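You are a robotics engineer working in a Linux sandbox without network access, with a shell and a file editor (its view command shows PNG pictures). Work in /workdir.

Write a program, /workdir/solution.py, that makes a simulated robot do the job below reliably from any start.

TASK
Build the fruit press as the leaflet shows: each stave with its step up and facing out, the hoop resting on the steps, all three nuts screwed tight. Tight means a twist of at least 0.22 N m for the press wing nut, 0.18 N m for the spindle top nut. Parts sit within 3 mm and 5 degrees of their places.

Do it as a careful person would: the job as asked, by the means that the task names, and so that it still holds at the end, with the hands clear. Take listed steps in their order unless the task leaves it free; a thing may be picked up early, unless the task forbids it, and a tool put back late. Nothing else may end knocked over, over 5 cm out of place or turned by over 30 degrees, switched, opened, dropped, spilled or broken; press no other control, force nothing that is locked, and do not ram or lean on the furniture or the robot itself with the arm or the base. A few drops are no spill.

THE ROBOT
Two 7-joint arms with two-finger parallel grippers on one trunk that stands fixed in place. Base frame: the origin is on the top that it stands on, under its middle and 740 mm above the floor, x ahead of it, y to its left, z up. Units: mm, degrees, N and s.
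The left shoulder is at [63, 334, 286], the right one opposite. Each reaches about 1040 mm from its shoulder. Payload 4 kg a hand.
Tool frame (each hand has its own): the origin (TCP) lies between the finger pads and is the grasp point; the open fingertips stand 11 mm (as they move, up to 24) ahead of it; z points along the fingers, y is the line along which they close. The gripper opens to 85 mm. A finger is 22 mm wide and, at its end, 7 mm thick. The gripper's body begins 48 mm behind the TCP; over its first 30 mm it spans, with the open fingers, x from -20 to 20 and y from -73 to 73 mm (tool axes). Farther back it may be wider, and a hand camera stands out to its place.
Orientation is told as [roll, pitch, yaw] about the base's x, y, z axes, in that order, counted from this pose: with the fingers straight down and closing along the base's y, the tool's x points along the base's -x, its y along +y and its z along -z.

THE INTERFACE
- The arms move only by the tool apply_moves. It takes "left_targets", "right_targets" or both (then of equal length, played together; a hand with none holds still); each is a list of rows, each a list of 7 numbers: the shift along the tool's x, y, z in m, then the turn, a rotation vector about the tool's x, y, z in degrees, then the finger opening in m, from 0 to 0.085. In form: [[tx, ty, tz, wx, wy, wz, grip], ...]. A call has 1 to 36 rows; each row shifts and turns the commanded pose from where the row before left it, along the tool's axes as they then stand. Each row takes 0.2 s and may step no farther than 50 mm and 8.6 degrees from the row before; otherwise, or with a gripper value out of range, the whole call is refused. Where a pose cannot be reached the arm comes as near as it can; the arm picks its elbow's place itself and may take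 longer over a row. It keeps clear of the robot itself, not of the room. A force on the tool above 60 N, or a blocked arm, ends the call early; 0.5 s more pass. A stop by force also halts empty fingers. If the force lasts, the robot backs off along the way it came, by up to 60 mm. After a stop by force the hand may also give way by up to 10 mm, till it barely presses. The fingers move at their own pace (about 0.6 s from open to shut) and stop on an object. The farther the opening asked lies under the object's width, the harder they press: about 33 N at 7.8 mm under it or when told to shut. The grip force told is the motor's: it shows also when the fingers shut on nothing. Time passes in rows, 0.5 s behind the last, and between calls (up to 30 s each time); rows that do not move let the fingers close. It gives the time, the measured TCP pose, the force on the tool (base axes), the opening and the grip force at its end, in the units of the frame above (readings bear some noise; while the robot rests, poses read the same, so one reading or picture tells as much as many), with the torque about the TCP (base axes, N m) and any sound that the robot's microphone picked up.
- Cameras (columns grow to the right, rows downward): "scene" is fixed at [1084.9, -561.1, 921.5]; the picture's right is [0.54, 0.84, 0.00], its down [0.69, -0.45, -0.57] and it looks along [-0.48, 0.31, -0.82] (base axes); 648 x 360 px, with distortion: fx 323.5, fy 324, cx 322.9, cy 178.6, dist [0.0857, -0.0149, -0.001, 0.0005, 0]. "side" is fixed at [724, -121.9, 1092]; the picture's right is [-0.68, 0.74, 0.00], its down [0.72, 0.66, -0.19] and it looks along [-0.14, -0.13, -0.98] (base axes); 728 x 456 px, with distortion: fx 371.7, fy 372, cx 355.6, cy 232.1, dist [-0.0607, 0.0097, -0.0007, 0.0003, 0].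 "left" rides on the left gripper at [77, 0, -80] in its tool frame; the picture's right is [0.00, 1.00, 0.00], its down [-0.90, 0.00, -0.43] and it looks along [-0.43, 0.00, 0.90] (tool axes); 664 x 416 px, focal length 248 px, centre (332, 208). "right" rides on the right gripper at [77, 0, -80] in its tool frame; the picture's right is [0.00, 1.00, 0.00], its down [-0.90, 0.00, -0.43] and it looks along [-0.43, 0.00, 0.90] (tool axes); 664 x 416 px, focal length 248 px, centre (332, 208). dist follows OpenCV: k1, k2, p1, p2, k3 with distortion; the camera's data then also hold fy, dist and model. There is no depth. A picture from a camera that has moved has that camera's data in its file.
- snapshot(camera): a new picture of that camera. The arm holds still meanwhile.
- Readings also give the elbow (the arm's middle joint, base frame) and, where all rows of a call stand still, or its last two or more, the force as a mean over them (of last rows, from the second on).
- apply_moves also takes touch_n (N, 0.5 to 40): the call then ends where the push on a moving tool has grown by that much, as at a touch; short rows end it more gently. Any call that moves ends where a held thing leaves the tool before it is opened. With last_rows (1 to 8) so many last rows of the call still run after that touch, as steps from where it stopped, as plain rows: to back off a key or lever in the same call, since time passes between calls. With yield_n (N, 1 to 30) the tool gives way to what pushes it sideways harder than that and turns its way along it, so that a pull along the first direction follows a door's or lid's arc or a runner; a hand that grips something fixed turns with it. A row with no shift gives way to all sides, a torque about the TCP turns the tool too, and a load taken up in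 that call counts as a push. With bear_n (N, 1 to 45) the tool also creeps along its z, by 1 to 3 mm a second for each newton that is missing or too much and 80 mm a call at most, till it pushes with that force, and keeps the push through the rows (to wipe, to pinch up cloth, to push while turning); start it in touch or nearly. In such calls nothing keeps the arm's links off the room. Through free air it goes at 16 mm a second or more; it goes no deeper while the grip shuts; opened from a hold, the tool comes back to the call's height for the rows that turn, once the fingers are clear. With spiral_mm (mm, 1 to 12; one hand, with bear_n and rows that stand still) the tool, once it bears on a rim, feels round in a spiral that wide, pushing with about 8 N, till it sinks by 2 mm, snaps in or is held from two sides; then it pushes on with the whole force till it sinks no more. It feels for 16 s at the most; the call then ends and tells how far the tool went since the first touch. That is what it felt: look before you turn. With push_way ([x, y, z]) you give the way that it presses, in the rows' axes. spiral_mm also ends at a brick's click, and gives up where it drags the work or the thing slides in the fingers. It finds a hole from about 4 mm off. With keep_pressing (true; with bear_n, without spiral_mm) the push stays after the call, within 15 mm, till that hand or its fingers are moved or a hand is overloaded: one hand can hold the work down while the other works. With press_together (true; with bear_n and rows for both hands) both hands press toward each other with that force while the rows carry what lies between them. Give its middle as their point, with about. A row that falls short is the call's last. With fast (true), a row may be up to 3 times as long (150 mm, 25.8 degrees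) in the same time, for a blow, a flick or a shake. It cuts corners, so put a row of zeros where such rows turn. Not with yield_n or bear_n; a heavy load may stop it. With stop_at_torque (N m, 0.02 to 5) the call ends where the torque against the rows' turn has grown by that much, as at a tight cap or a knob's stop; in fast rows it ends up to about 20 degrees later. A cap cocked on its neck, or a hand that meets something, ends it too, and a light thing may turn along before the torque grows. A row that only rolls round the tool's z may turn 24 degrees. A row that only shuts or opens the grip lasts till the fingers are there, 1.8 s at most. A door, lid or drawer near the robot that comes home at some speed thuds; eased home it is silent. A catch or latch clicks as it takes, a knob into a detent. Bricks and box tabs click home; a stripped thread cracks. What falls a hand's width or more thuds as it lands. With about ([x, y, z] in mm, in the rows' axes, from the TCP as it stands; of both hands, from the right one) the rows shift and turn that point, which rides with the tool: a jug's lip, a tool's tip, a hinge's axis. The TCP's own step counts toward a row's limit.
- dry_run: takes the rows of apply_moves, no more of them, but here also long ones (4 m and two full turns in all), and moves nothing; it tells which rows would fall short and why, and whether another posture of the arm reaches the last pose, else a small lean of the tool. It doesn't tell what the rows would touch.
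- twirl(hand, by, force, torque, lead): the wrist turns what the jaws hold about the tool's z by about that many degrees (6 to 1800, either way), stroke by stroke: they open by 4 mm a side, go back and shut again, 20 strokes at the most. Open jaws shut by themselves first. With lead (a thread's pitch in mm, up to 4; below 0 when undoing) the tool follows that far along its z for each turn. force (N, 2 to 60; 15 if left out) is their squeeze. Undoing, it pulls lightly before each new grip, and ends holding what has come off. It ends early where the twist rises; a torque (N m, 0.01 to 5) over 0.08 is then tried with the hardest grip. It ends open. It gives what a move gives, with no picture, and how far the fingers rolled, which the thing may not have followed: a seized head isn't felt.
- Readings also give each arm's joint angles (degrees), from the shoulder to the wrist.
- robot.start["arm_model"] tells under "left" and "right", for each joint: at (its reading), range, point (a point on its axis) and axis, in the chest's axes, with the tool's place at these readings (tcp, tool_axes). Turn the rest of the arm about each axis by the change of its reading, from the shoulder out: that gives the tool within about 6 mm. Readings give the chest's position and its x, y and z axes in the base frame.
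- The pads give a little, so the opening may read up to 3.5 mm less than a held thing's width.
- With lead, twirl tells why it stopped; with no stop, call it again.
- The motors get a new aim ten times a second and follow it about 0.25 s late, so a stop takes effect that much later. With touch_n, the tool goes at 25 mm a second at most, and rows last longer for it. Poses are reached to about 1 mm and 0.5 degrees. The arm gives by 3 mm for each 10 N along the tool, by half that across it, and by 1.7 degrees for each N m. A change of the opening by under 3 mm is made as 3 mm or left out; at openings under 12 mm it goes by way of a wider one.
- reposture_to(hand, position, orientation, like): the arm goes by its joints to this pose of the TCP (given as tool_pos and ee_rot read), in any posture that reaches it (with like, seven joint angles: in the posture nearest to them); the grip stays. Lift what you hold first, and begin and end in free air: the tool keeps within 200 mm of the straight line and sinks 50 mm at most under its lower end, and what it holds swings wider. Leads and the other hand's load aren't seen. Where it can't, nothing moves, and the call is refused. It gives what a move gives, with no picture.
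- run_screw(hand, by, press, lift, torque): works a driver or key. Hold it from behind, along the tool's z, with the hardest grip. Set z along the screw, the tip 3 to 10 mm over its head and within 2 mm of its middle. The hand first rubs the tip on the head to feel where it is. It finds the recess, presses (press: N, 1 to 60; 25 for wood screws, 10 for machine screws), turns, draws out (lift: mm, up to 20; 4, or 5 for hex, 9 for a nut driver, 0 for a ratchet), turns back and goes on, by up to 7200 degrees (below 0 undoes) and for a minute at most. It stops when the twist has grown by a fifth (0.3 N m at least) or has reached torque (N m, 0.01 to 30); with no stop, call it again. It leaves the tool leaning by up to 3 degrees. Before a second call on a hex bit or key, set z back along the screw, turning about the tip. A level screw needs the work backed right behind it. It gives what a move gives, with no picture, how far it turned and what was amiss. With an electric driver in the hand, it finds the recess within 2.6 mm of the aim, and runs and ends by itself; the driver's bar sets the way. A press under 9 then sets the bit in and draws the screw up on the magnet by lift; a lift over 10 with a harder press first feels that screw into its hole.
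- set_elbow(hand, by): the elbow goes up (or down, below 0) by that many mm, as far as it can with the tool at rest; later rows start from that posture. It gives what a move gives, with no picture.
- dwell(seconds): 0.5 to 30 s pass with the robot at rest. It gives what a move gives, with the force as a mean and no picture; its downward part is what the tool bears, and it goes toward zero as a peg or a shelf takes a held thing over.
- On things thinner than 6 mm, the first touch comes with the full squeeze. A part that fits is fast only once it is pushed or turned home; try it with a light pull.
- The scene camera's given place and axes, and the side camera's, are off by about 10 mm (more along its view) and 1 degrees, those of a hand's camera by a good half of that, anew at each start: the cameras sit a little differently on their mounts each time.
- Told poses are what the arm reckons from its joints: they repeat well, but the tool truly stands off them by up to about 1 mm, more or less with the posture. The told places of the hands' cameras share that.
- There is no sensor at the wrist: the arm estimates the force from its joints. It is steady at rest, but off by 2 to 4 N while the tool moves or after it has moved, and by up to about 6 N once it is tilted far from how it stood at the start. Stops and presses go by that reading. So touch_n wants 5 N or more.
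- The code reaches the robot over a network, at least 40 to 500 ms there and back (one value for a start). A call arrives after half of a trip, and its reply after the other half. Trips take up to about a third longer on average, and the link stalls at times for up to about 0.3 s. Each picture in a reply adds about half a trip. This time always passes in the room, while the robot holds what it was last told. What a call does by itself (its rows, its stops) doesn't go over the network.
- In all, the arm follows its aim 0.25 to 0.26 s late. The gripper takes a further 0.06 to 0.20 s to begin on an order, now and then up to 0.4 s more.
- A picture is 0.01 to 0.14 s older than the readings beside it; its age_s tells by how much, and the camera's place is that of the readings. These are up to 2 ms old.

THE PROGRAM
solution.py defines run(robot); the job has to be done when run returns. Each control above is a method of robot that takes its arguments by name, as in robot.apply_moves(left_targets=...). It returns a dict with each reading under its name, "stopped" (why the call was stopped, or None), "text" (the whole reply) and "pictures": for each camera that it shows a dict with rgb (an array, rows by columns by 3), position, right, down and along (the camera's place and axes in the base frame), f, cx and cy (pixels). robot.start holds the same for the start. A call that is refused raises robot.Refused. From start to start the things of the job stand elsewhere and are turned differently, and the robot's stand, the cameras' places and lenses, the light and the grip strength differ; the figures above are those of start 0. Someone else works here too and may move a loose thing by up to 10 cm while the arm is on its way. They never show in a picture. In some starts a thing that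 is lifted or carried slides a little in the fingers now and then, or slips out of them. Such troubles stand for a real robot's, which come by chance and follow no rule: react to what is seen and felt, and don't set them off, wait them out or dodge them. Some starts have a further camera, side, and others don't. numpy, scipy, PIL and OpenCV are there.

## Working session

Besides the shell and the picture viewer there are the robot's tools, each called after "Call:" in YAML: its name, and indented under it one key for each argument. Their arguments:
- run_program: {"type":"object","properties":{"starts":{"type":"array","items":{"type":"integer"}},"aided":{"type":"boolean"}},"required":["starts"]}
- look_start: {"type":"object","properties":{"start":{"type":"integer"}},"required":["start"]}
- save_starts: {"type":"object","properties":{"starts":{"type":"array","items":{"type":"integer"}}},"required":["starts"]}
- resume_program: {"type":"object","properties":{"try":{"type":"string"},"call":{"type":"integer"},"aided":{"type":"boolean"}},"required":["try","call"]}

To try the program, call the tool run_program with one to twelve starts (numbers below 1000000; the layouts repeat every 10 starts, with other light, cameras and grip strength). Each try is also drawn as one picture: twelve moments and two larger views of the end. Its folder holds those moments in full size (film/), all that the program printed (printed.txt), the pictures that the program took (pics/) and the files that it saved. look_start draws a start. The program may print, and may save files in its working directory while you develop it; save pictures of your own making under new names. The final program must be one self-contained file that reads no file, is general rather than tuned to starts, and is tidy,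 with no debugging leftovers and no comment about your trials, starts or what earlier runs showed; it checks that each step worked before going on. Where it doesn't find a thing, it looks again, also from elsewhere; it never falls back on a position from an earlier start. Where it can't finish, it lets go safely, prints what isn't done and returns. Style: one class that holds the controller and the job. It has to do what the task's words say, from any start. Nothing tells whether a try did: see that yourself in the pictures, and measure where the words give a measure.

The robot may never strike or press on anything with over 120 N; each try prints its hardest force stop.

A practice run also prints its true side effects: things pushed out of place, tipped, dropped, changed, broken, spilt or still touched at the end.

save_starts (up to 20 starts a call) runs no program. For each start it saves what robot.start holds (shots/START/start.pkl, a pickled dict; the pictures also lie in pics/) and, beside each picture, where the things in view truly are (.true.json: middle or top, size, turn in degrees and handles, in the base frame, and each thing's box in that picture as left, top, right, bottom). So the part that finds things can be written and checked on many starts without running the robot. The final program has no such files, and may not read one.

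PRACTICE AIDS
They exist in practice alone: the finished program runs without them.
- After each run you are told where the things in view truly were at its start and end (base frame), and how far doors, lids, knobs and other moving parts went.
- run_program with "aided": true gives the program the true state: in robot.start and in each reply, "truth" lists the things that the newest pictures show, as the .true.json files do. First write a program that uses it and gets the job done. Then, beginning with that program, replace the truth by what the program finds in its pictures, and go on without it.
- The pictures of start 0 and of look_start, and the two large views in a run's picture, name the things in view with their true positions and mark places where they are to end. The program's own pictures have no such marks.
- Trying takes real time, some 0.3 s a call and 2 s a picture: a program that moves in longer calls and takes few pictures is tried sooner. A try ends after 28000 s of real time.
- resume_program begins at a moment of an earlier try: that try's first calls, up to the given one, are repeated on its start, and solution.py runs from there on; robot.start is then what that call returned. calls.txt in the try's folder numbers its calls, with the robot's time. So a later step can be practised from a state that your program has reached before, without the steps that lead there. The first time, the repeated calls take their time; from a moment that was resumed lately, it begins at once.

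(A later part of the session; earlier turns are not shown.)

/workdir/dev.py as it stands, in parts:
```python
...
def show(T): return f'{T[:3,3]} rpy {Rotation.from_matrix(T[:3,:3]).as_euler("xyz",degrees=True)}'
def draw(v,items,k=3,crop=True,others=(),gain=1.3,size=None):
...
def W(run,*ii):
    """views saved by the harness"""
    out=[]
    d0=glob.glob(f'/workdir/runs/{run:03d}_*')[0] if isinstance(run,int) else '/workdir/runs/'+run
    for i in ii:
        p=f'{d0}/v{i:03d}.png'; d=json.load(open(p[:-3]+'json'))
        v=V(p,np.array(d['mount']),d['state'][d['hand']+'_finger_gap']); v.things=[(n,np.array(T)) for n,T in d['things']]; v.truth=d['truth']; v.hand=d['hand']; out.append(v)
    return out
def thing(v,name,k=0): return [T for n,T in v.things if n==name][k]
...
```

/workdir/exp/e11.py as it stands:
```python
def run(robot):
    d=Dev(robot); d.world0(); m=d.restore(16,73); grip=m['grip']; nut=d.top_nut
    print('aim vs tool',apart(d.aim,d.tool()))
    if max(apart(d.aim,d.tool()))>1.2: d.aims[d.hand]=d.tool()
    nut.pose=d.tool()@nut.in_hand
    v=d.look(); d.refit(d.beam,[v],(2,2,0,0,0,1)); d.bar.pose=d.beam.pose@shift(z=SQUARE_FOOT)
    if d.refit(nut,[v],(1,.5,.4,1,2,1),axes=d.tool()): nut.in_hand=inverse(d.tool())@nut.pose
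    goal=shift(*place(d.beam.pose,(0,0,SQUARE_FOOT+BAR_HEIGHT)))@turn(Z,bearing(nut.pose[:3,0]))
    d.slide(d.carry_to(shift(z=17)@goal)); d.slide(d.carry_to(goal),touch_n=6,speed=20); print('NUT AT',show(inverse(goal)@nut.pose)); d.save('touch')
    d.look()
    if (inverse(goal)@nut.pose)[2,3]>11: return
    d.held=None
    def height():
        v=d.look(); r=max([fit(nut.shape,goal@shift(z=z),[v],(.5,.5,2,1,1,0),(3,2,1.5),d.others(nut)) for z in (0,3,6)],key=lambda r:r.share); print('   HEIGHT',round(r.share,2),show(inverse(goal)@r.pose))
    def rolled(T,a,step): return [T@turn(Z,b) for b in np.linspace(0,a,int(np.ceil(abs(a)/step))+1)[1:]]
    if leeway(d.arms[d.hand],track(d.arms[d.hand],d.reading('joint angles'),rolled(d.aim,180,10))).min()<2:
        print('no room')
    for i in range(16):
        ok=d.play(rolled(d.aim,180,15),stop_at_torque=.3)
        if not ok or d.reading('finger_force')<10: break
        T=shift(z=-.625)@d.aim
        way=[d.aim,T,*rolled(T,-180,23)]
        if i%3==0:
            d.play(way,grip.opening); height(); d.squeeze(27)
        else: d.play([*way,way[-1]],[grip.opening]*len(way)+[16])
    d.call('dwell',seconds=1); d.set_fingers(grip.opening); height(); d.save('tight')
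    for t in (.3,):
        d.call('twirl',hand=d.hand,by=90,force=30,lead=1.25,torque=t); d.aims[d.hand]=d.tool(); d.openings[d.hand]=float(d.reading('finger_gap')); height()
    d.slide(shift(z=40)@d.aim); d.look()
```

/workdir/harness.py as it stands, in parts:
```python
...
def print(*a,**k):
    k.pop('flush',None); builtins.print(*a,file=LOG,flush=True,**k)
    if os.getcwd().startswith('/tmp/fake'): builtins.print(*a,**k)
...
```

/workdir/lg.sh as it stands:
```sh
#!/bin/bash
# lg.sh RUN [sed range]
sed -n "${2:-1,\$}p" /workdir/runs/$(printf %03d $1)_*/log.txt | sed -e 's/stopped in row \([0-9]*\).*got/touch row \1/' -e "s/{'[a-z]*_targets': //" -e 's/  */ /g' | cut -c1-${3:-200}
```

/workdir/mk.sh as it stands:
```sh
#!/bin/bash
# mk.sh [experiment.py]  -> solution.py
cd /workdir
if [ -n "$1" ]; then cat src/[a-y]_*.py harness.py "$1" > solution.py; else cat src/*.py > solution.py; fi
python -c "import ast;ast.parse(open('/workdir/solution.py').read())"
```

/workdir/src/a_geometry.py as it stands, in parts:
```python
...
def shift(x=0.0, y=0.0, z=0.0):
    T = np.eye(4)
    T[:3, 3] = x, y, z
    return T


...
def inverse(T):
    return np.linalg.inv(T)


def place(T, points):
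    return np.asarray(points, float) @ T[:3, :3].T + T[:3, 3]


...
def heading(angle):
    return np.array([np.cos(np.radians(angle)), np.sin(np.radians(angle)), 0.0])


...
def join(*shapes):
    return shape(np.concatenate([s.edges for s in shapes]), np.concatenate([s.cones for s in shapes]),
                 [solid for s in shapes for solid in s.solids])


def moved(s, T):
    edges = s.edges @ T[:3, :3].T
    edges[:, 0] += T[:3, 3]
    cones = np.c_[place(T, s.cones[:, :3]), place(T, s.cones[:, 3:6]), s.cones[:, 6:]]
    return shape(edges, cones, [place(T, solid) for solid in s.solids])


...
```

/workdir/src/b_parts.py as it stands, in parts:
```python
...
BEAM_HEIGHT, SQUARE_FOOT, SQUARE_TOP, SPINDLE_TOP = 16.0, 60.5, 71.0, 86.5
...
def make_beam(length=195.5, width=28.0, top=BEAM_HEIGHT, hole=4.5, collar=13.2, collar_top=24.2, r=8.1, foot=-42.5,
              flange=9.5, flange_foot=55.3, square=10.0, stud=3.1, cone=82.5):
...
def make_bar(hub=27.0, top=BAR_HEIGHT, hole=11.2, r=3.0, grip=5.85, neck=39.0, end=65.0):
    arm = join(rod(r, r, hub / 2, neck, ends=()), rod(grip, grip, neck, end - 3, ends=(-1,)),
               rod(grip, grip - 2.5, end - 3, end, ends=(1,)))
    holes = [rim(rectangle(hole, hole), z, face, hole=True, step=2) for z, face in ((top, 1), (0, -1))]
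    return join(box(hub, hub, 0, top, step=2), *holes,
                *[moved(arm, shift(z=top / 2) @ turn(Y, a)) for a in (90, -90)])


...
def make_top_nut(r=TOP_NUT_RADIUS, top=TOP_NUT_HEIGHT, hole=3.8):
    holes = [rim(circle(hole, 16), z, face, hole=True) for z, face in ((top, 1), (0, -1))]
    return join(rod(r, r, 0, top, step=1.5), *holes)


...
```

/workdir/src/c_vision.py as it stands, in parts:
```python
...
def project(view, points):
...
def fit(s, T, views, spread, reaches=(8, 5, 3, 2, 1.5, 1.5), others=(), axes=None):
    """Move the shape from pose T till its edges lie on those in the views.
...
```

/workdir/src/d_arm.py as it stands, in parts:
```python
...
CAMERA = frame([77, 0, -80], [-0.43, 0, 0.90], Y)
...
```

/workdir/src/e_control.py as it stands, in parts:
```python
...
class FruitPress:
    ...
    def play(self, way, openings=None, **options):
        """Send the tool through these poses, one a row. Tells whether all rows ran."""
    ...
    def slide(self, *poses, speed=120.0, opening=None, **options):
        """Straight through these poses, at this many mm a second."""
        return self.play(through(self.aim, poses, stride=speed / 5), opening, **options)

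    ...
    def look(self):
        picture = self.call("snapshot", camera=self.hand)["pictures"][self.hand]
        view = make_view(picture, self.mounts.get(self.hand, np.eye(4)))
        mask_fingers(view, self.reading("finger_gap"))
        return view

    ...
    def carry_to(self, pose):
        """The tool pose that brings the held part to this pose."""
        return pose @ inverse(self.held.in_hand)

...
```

Call:
resume_program:
  try: "016_start0"
  call: 73
  aided: true

```text
start 0: the program ran to its end; ended at 164 s after 4 calls; force stops 0; side effects: fp nut is still touched; picture: runs/017_start0/film.png
truly, at the start (base frame, mm): fruit press base middle [559.0, -186.0, 102.0], turned 5.0 degrees; slotted foot ring middle [828.0, -163.0, 17.0], turned 3.0 degrees; oak press stave middle [161.0, -260.0, 59.0], turned 0.0 degrees; oak press stave middle [213.0, -260.0, 59.0], turned 0.0 degrees; oak press stave middle [265.0, -260.0, 59.0], turned 0.0 degrees; oak press stave middle [317.0, -260.0, 59.0], turned 0.0 degrees; oak press stave middle [369.0, -260.0, 59.0], turned 0.0 degrees; oak press stave middle [161.0, -190.0, 59.0], turned 0.0 degrees; oak press stave middle [213.0, -190.0, 59.0], turned 0.0 degrees; oak press stave middle [265.0, -190.0, 59.0], turned 0.0 degrees; oak press stave middle [317.0, -190.0, 59.0], turned 0.0 degrees; oak press stave middle [369.0, -190.0, 59.0], turned 0.0 degrees; press basket hoop middle [776.0, -316.0, 21.0], turned 3.0 degrees; pressing plunger middle [931.0, -268.0, 54.0], turned 3.0 degrees; press beam with spindle middle [265.0, -118.0, 75.0], turned 0.0 degrees; press turning bar middle [265.0, -335.0, 24.0], turned 0.0 degrees
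truly, at the end (base frame, mm): fruit press base middle [559.0, -186.0, 102.0], turned 5.0 degrees; slotted foot ring middle [828.0, -163.0, 17.0], turned 3.0 degrees; oak press stave middle [161.0, -260.0, 59.0], turned 0.0 degrees; oak press stave middle [213.0, -260.0, 59.0], turned 0.0 degrees; oak press stave middle [265.0, -260.0, 59.0], turned 0.0 degrees; oak press stave middle [317.0, -260.0, 59.0], turned 0.0 degrees; oak press stave middle [369.0, -260.0, 59.0], turned 0.0 degrees; oak press stave middle [161.0, -190.0, 59.0], turned 0.0 degrees; oak press stave middle [213.0, -190.0, 59.0], turned 0.0 degrees; oak press stave middle [265.0, -190.0, 59.0], turned 0.0 degrees; oak press stave middle [317.0, -190.0, 59.0], turned 0.0 degrees; oak press stave middle [369.0, -190.0, 59.0], turned 0.0 degrees; press basket hoop middle [776.0, -316.0, 21.0], turned 3.0 degrees; pressing plunger middle [931.0, -268.0, 54.0], turned 3.0 degrees; press beam with spindle middle [557.0, -175.0, 192.0], turned -175.0 degrees; press turning bar middle [557.0, -175.0, 236.0], turned -175.0 degrees
```

```bash
cd /workdir && ./lg.sh 17 '1,$' 170 | sed -e 's/ J \[.*//' 
```

```text
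aim vs tool (0.7712420381219386, 0.05143597108940561)
#74 snap v000
 fit beam share 0.63 n 138 moved [-0.75, 1.29, 0.0] [0.0, 0.0, 0.26] -> [556.55, -174.82, 170.0] rpy [0.0, 0.0, 4.94]
 fit top nut share 0.42 n 71 moved [0.72, 0.45, -0.08] [0.35, -0.45, -0.02] -> [558.98, -175.72, 266.61] rpy [-0.39, 1.04, -175.32]
#75 t161.8 apply r [1] at [ 558.1 -175.4 286.9] [ 0.6 -0.5 -175.3] err [ 0.7 -0.3 -0.5] F [0. 0.1 0.8] T [-0.01, -0.02, 0.15] gap 26.7 32.9
#76 t163.4 apply r 5, 'touch_n': 6} at [ 558. -175.4 284.9] [ 0.6 -0.4 -175.3] err [ 0.6 -0.3 14.5] F [-0.2 -0.1 1.4] T [0.04, -0.06, 0.23] gap 25.9 31.1
 >> ["touch row 3"]
NUT AT [-0.63, 0.44, 14.52] rpy [0.11, 0.04, 0.0]
==== touch: call 76, real 91 s
#77 snap v001
```

```bash
cd /workdir && python - <<'E'
from dev import *
out=[]
for v in W(17,0,1)+W(16,3,8):
    g=lambda im:(255*(im/255.)**.55).astype('u1')
    v.rgb=g(v.rgb)
    beam=thing(v,'beam'); nut=thing(v,'top nut')
    if len(out)<2: s,T=make_top_nut(),nut
    elif len(out)==2: s,T=join(make_beam(),moved(make_bar(),shift(z=SQUARE_FOOT))),beam
    else: s,T=make_top_nut(),nut
    r=fit(s,T,[v],(1,1,.4,1,1,0),(5,3,2,1.5)); print(show(r.pose),r.share,show(inverse(v.told@inverse(CAMERA))@r.pose))
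    c=project(v,place(r.pose,(0,0,6 if len(out)!=2 else 78))[None])[0]; h=45 if len(out)<2 else 30; k=int(330/h)
    a=draw(v,[(s,r.pose)],k,crop=False,gain=1)
    x,y=(c*k).astype(int); out.append(cv2.resize(a[y-h*k:y+h*k,x-h*k:x+h*k],(640,640)))
cv2.imwrite('v/a.png',np.vstack([np.hstack(out[:2]),np.hstack(out[2:])]))
E
```

```text
[ 558.89 -175.74  266.58] rpy [  -0.06    0.61 -175.3 ] 0.41378376999105904 [-0.74 -0.46 27.99] rpy [179.88   0.08 179.94]
[ 557.34 -175.31  257.05] rpy [   0.18   -0.14 -175.31] 0.45321884781664706 [-0.65 -0.36 27.91] rpy [179.61  -0.19 179.93]
[ 556.91 -176.34  169.86] rpy [-0.2   0.37  4.68] 0.5758662137854689 [ 54.86  -3.91 113.82] rpy [178.62 -30.31 179.96]
[439.15  43.31   0.16] rpy [ -0.1    0.44 -60.  ] 0.7045389283880076 [-1.65 -0.18 82.4 ] rpy [-179.94    0.04  179.96]
```

View /workdir/v/a.png

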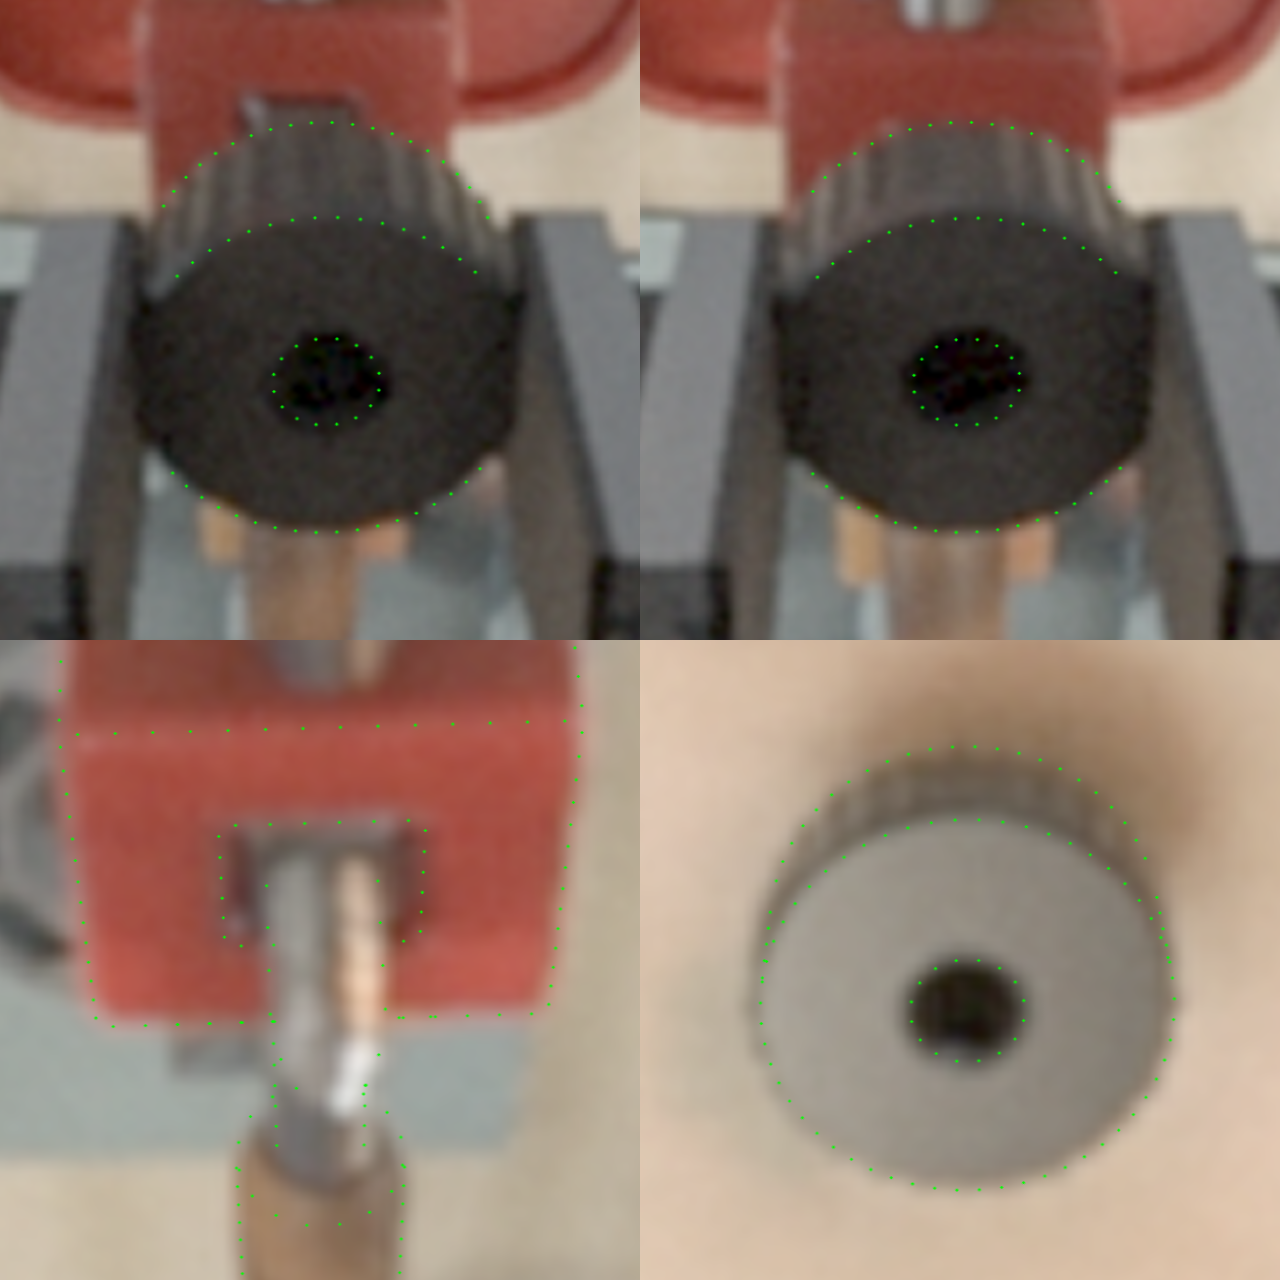

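```bash
cd /workdir && python - <<'E'
s=open('exp/e11.py').read()
s=s.replace("""    d.look()
    if (inverse""","""    for radius in (1.2,2,2.8):
        if (inverse(goal)@nut.pose)[2,3]<12: break
        pressed=shift(z=-1.5)@d.aim
        d.play([pressed]+[shift(*radius*min(1,.4+a/600)*heading(a))@pressed for a in range(0,720,40)]+[pressed])
        d.slide(d.carry_to(goal),touch_n=6,speed=20); print('NUT AT',show(inverse(goal)@nut.pose))
    d.look()
    if (inverse""").replace("[2,3]>11: return","[2,3]>12: return")
open('exp/e11.py','w').write(s)
E
./mk.sh exp/e11.py && timeout 300 python fake.py 0 | tail -1 | cut -c1-200
```

```text
#128 snap v010
```

Call:
resume_program:
  try: "016_start0"
  call: 73
  aided: true

```text
start 0: the program ran to its end; ended at 310 s after 48 calls; force stops 0; side effects: none; picture: runs/018_start0/film.png
truly, at the start (base frame, mm): fruit press base middle [559.0, -186.0, 102.0], turned 5.0 degrees; slotted foot ring middle [828.0, -163.0, 17.0], turned 3.0 degrees; oak press stave middle [161.0, -260.0, 59.0], turned 0.0 degrees; oak press stave middle [213.0, -260.0, 59.0], turned 0.0 degrees; oak press stave middle [265.0, -260.0, 59.0], turned 0.0 degrees; oak press stave middle [317.0, -260.0, 59.0], turned 0.0 degrees; oak press stave middle [369.0, -260.0, 59.0], turned 0.0 degrees; oak press stave middle [161.0, -190.0, 59.0], turned 0.0 degrees; oak press stave middle [213.0, -190.0, 59.0], turned 0.0 degrees; oak press stave middle [265.0, -190.0, 59.0], turned 0.0 degrees; oak press stave middle [317.0, -190.0, 59.0], turned 0.0 degrees; oak press stave middle [369.0, -190.0, 59.0], turned 0.0 degrees; press basket hoop middle [776.0, -316.0, 21.0], turned 3.0 degrees; pressing plunger middle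 [931.0, -268.0, 54.0], turned 3.0 degrees; press beam with spindle middle [265.0, -118.0, 75.0], turned 0.0 degrees; press turning bar middle [265.0, -335.0, 24.0], turned 0.0 degrees
truly, at the end (base frame, mm): fruit press base middle [559.0, -186.0, 102.0], turned 5.0 degrees; slotted foot ring middle [828.0, -163.0, 17.0], turned 3.0 degrees; oak press stave middle [161.0, -260.0, 59.0], turned 0.0 degrees; oak press stave middle [213.0, -260.0, 59.0], turned 0.0 degrees; oak press stave middle [265.0, -260.0, 59.0], turned 0.0 degrees; oak press stave middle [317.0, -260.0, 59.0], turned 0.0 degrees; oak press stave middle [369.0, -260.0, 59.0], turned 0.0 degrees; oak press stave middle [161.0, -190.0, 59.0], turned 0.0 degrees; oak press stave middle [213.0, -190.0, 59.0], turned 0.0 degrees; oak press stave middle [265.0, -190.0, 59.0], turned 0.0 degrees; oak press stave middle [317.0, -190.0, 59.0], turned 0.0 degrees; oak press stave middle [369.0, -190.0, 59.0], turned 0.0 degrees; press basket hoop middle [776.0, -316.0, 21.0], turned 3.0 degrees; pressing plunger middle [931.0, -268.0, 54.0], turned 3.0 degrees; press beam with spindle middle [557.0, -175.0, 192.0], turned -174.0 degrees; press turning bar middle [557.0, -175.0, 236.0], turned -174.0 degrees
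```

```bash
cd /workdir && ./lg.sh 18 '1,$' 170 | sed -e 's/ J \[.*//' 
```

```text
aim vs tool (0.8001923329135692, 0.05143597108940561)
#74 snap v000
 fit beam share 0.64 n 139 moved [-0.57, 1.04, 0.0] [0.0, 0.0, 0.27] -> [556.73, -175.08, 170.0] rpy [0.0, 0.0, 4.95]
 fit top nut share 0.44 n 70 moved [1.32, 0.42, -0.14] [0.34, -0.99, -0.01] -> [559.48, -175.95, 266.75] rpy [-0.34, 1.58, -175.31]
#75 t161.8 apply r [1] at [ 557.1 -174.8 287.6] [ 0.3 -0.9 -175.3] err [-0.1 0.5 0.1] F [-0.5 -0.2 0.6] T [0.02, -0.05, 0.14] gap 26.7 32.8
#76 t163.4 apply r 5, 'touch_n': 6} at [ 557.6 -175.3 285. ] [ 0.3 -1. -175.3] err [ 0.4 -0. 14.5] F [-0.4 -0.3 1.2] T [0.07, -0.15, 0.12] gap 25.9 30.7
 >> ["touch row 3"]
NUT AT [-0.38, -0.03, 14.55] rpy [-0.14, -0.02, 0.0]
==== touch: call 76, real 7 s
#77 t168.3 apply r [20] at [ 557.7 -175.7 285. ] [ 0.3 -0.9 -175.3] err [ 0.5 -0.4 1.5] F [-0.9 -0.3 4.8] T [0.17, -0.17, 0.17] gap 25.9 31.5
#78 t169.8 apply r 4, 'touch_n': 6} at [ 557.7 -175.7 285. ] [ 0.3 -1. -175.3] err [ 0.5 -0.4 14.5] F [-1.1 -0.5 1.4] T [0.17, -0.3, 0.18] gap 25.9 30.8
 >> ["touch row 3"]
NUT AT [-0.45, 0.37, 14.55] rpy [-0.14, -0.02, 0.0]
#79 t174.8 apply r [20] at [ 557.3 -175.6 283.1] [ 0.4 -1. -175.3] err [ 0.1 -0.3 1.3] F [-2.5 -1.7 1.1] T [0.28, -0.35, 0.14] gap 25.9 30.7
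#80 t176.4 apply r 3, 'touch_n': 6} at [ 555.9 -175.4 276.6] [ 0.4 -1. -175.3] err [-1.3 -0.1 6.1] F [-5. -1.5 1.8] T [0.14, -0.3, 0.13] gap 25.9 31.2
 >> ["touch row 3"]
NUT AT [1.32, -0.02, 6.15] rpy [-0.04, -0.02, 0.01]
#81 snap v001
no room
#82 t180.7 apply r 12, 'stop_at_torque': 0.3} at [ 559.5 -174.8 276.9] [-0.1 0.5 4.7] err [2.3 0.5 0.3] F [3.2 1.9 0. ] T [0.32, -0.28, 0.12] gap 25.9 31.1
#83 t184.9 apply r [10] at [ 557.5 -176.4 276.2] [ 0.5 -1.1 -175.2] err [ 0.3 -1.1 0.2] F [-0.6 -0.5 0.3] T [0.27, -0.27, 0.01] gap 41.3 0.0
#84 snap v002
 HEIGHT 0.3 [-0.14, 0.51, -1.08] rpy [-0.32, -0.18, 0.0]
#85 t187.1 apply r [1] at [ 557.3 -175.3 276. ] [ 0.4 -1.3 -175.5] err [ 0.1 -0. 0. ] F [-0.3 -0.9 0.2] T [0.35, -0.27, 0.02] gap 25.9 29.3
#86 t191.0 apply r 12, 'stop_at_torque': 0.3} at [ 557.3 -175.1 275.8] [-0.2 0.6 4.7] err [ 0.1 0.2 -0.2] F [-0.5 0.9 1. ] T [0.16, -0.3, 0.11] gap 25.9 29.5
#87 t195.9 apply r [11] at [ 557.2 -175.6 275. ] [ 0.4 -0.8 -175.3] err [-0. -0.3 -0.3] F [-1. -1.4 0.7] T [0.14, -0.34, 0.13] gap 25.9 29.5
#88 t199.9 apply r 12, 'stop_at_torque': 0.3} at [ 557.8 -175.2 275.3] [-0.1 0.6 4.9] err [ 0.6 0.1 -0. ] F [-1. 2.3 1.7] T [0.27, -0.24, 0.11] gap 25.9 29.8
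#89 t204.9 apply r [11] at [ 557.9 -175.9 275.6] [ 0.5 -0.8 -175.1] err [ 0.7 -0.6 0.9] F [-1.5 -0.5 2.7] T [0.01, -0.33, 0.04] gap 25.9 29.9
#90 t208.2 apply r 12, 'stop_at_torque': 0.3} at [ 557.5 -175.3 275.8] [-0.1 0.8 4.7] err [ 0.3 -0. 1.1] F [-2.7 1.2 3. ] T [0.2, -0.19, 0.1] gap 25.9 29.6
#91 t212.0 apply r [10] at [ 558.3 -176.7 275.3] [ 0.5 -0.9 -175.2] err [ 1.1 -1.4 1.2] F [-0.7 0.1 -0.8] T [-0.13, -0.15, 0.09] gap 41.3 0.1
#92 snap v003
 HEIGHT 0.32 [-0.03, 0.55, 6.58] rpy [-0.17, -0.16, 0.0]
#93 t215.0 apply r [1] at [ 557.6 -175.7 274.4] [ 0.9 -1. -175.5] err [ 0.4 -0.4 0.3] F [ 0.4 -1.3 -0.3] T [-0.24, 0.0, 0.13] gap 25.9 29.7
#94 t218.3 apply r 12, 'stop_at_torque': 0.3} at [ 557.7 -174.1 274.2] [-0.3 0.8 4.7] err [0.5 1.2 0.1] F [ 1.9 -0.4 0.7] T [0.37, -0.16, 0.09] gap 25.9 29.4
#95 t223.5 apply r [11] at [ 557.5 -175.6 274. ] [ 0.3 -0.9 -175.4] err [ 0.3 -0.3 0.5] F [ 0.9 -1. -0.9] T [0.03, 0.03, 0.17] gap 25.9 29.9
#96 t227.6 apply r 12, 'stop_at_torque': 0.3} at [ 557.3 -175.4 274.1] [0. 0.9 4.9] err [ 0.1 -0.1 0.6] F [-2. 2.8 0. ] T [0.29, -0.34, 0.14] gap 25.9 29.6
#97 t233.1 apply r [11] at [ 557.1 -175.6 273. ] [ 0.9 -1.1 -175.2] err [-0.1 -0.3 0.2] F [ 0.5 -1.6 0.1] T [-0.07, -0.12, 0.0] gap 25.9 28.9
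#98 t236.4 apply r 12, 'stop_at_torque': 0.3} at [ 557.6 -173.5 273.3] [-0.5 0.5 4.7] err [0.4 1.8 0.5] F [ 1.6 -0.7 1. ] T [0.27, -0.38, 0.03] gap 25.9 29.5
#99 t240.6 apply r [10] at [ 557.3 -176. 273.3] [ 0.5 -1.2 -175.4] err [ 0.1 -0.7 1.1] F [-0.1 0. 0.5] T [-0.02, -0.17, 0.14] gap 41.3 0.1
#100 snap v004
 HEIGHT 0.35 [-0.08, 0.37, 6.45] rpy [-0.01, -0.23, 0.0]
#101 t242.8 apply r [1] at [ 557.1 -174.7 272.6] [ 0.5 -1.1 -175.3] err [-0.1 0.6 0.4] F [-0.3 -0.2 1. ] T [0.04, -0.26, 0.13] gap 25.9 29.0
#102 t246.9 apply r 12, 'stop_at_torque': 0.3} at [ 556.8 -175.5 272.7] [0. 0.8 4.6] err [-0.4 -0.2 0.5] F [-2.3 2.4 0.5] T [0.17, -0.23, 0.02] gap 25.9 29.5
#103 t252.9 apply r [11] at [ 557.6 -175.6 272. ] [ 0.7 -0.9 -175.3] err [ 0.4 -0.3 0.4] F [ 0. -0.8 0.8] T [-0.31, -0.25, 0.08] gap 25.9 29.4
#104 t257.0 apply r 12, 'stop_at_torque': 0.3} at [ 557.2 -175.1 271.9] [0.1 0.8 4.7] err [-0. 0.2 0.3] F [-1.3 2.2 -0.1] T [0.21, -0.26, -0.03] gap 25.9 29.5
#105 t262.5 apply r [11] at [ 557.4 -175.8 272.4] [ 0.9 -1.1 -175.3] err [ 0.2 -0.5 1.4] F [ 0.8 -2.3 2.6] T [-0.1, -0.03, -0.08] gap 25.9 29.6
#106 t266.6 apply r 12, 'stop_at_torque': 0.3} at [ 557.4 -174.2 271.9] [-0.3 0.7 4.5] err [0.2 1.1 0.9] F [2.3 1.4 2. ] T [0.08, -0.13, 0.14] gap 25.9 29.5
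#107 t270.6 apply r [10] at [ 557.3 -175.3 271. ] [ 0.7 -0.9 -175.2] err [ 0.1 -0. 0.7] F [-0.2 -0.4 0.1] T [0.09, -0.11, 0.05] gap 41.3 0.0
#108 snap v005
 HEIGHT 0.39 [-0.22, 0.32, 4.86] rpy [-0.09, -0.33, 0.0]
#109 t272.8 apply r [1] at [ 557.3 -175.2 270.8] [ 0.6 -1. -175.4] err [0.1 0.1 0.5] F [ 0.1 -0.4 0.6] T [0.12, -0.07, 0.05] gap 25.9 29.0
#110 t276.6 apply r 12, 'stop_at_torque': 0.3} at [ 557.5 -174.6 270.8] [-0.2 0.6 4.5] err [0.3 0.7 0.5] F [-2.1 -0.1 0.8] T [0.06, -0.37, -0.02] gap 25.9 28.9
#111 t281.3 apply r [11] at [ 557.1 -175. 269.6] [ 0.5 -0.9 -175.1] err [-0.1 0.3 -0.1] F [-0.1 -0.7 1.2] T [0.15, -0.16, 0.16] gap 25.9 29.7
#112 t284.6 apply r 12, 'stop_at_torque': 0.3} at [ 558. -173.9 269.4] [-0.5 0.7 4.9] err [ 0.8 1.4 -0.3] F [ 2.1 -1.3 0.5] T [0.08, -0.4, 0.2] gap 25.9 28.9
#113 t289.8 apply r [11] at [ 557.1 -175.1 269.7] [ 0.7 -0.8 -175.2] err [-0.1 0.2 0.6] F [ 0. -0.7 -0.4] T [0.03, -0.12, 0.12] gap 25.9 29.7
#114 t291.2 apply r 12, 'stop_at_torque': 0.3} at [ 557.1 -175.1 269.6] [ 0.6 -1. 168.2] err [-0.1 0.2 0.5] F [-0.8 -1.2 2.7] T [0.1, -0.16, -0.21] gap 25.9 29.7
 >> ['stopped in row 3 (right hand): the torque grew by the amount asked; the commanded pose is now the measured one']
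#115 t293.2 dwell r [1] at [ 557.1 -175.1 269.6] [ 0.6 -1.1 168.8] err [0. 0. 0.] F [0.5 0.2 1.2] T [0.16, -0.02, -0.09] gap 25.9 30.3
#116 t294.7 apply r [1] at [ 557.1 -175. 269.6] [ 0.6 -1.1 168.8] err [0. 0.1 0. ] F [ 0.3 -0.4 1.3] T [0.07, 0.0, 0.07] gap 41.3 0.1
#117 snap v006
 HEIGHT 0.4 [-0.1, -0.21, 3.97] rpy [0.1, -0.35, -0.0]
==== tight: call 117, real 205 s
#118 t307.6 twirl r {'by': 90, 'force': 30, 'lead': 1.25, 'torque': 0.3} at [ 557.1 -175.1 269.4] [ 0.4 -1.1 164.1] err [ 0. 0. -0.2] F [ 0.5 -0.4 0.3] T [0.16, -0.1, 0.0
 >> ['fingers rolled: 2.0', 'strokes: 2', 'stopped: the twist at the wrist rose to the torque asked for']
#119 snap v007
 HEIGHT 0.41 [-0.18, -0.31, 3.72] rpy [0.08, -0.37, -0.0]
#120 t309.6 apply r [2] at [ 557.5 -175. 310.1] [ 0.4 -1. 164.1] err [0.4 0.1 0.7] F [-0.3 -1.2 -0.1] T [0.3, -0.02, -0.07] gap 39.2 0.1
#121 snap v008
```

```bash
cd /workdir && python - <<'E'
from dev import *
out=[]
for v in W(18,2,7,8)+W(16,4,6,7):
    g=lambda im:(255*(im/255.)**.55).astype('u1')
    v.rgb=g(v.rgb)
    beam=thing(v,'beam'); nut=thing(v,'top nut')
    if len(out)<3: nut=beam@shift(z=72.5+(5.6 if not out else 0))
    s=make_top_nut()
    r=fit(s,nut,[v],(1,1,.01,.1,.1,0),(5,3,2,1.5)); print(show(r.pose),r.share)
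    c=project(v,place(r.pose,(0,0,6))[None])[0]; h=45 if len(out) in(0,1,4) else 32; k=int(330/h)
    a=draw(v,[(s,r.pose)],k,crop=False,gain=1)
    x,y=(c*k).astype(int); out.append(cv2.resize(a[y-h*k:y+h*k,x-h*k:x+h*k],(520,520)))
cv2.imwrite('v/a.png',np.vstack([np.hstack(out[:3]),np.hstack(out[3:])]))
E
```

```text
[ 556.21 -175.47  248.1 ] rpy [-0.   -0.    4.95] 0.1473220807376346
[ 556.42 -175.29  242.5 ] rpy [-0.   -0.    4.95] 0.1816793118942719
[ 554.69 -174.6   242.5 ] rpy [ 0.   -0.    4.95] 0.5133627229964005
[ 967.37 -356.53    8.  ] rpy [-0. -0.  0.] 0.5548457279876376
[438.15  44.24  27.99] rpy [  0.15   0.12 139.91] 0.728392133099083
[437.87  44.7    0.  ] rpy [  0.  -0. 140.] 0.6845079015932796
```

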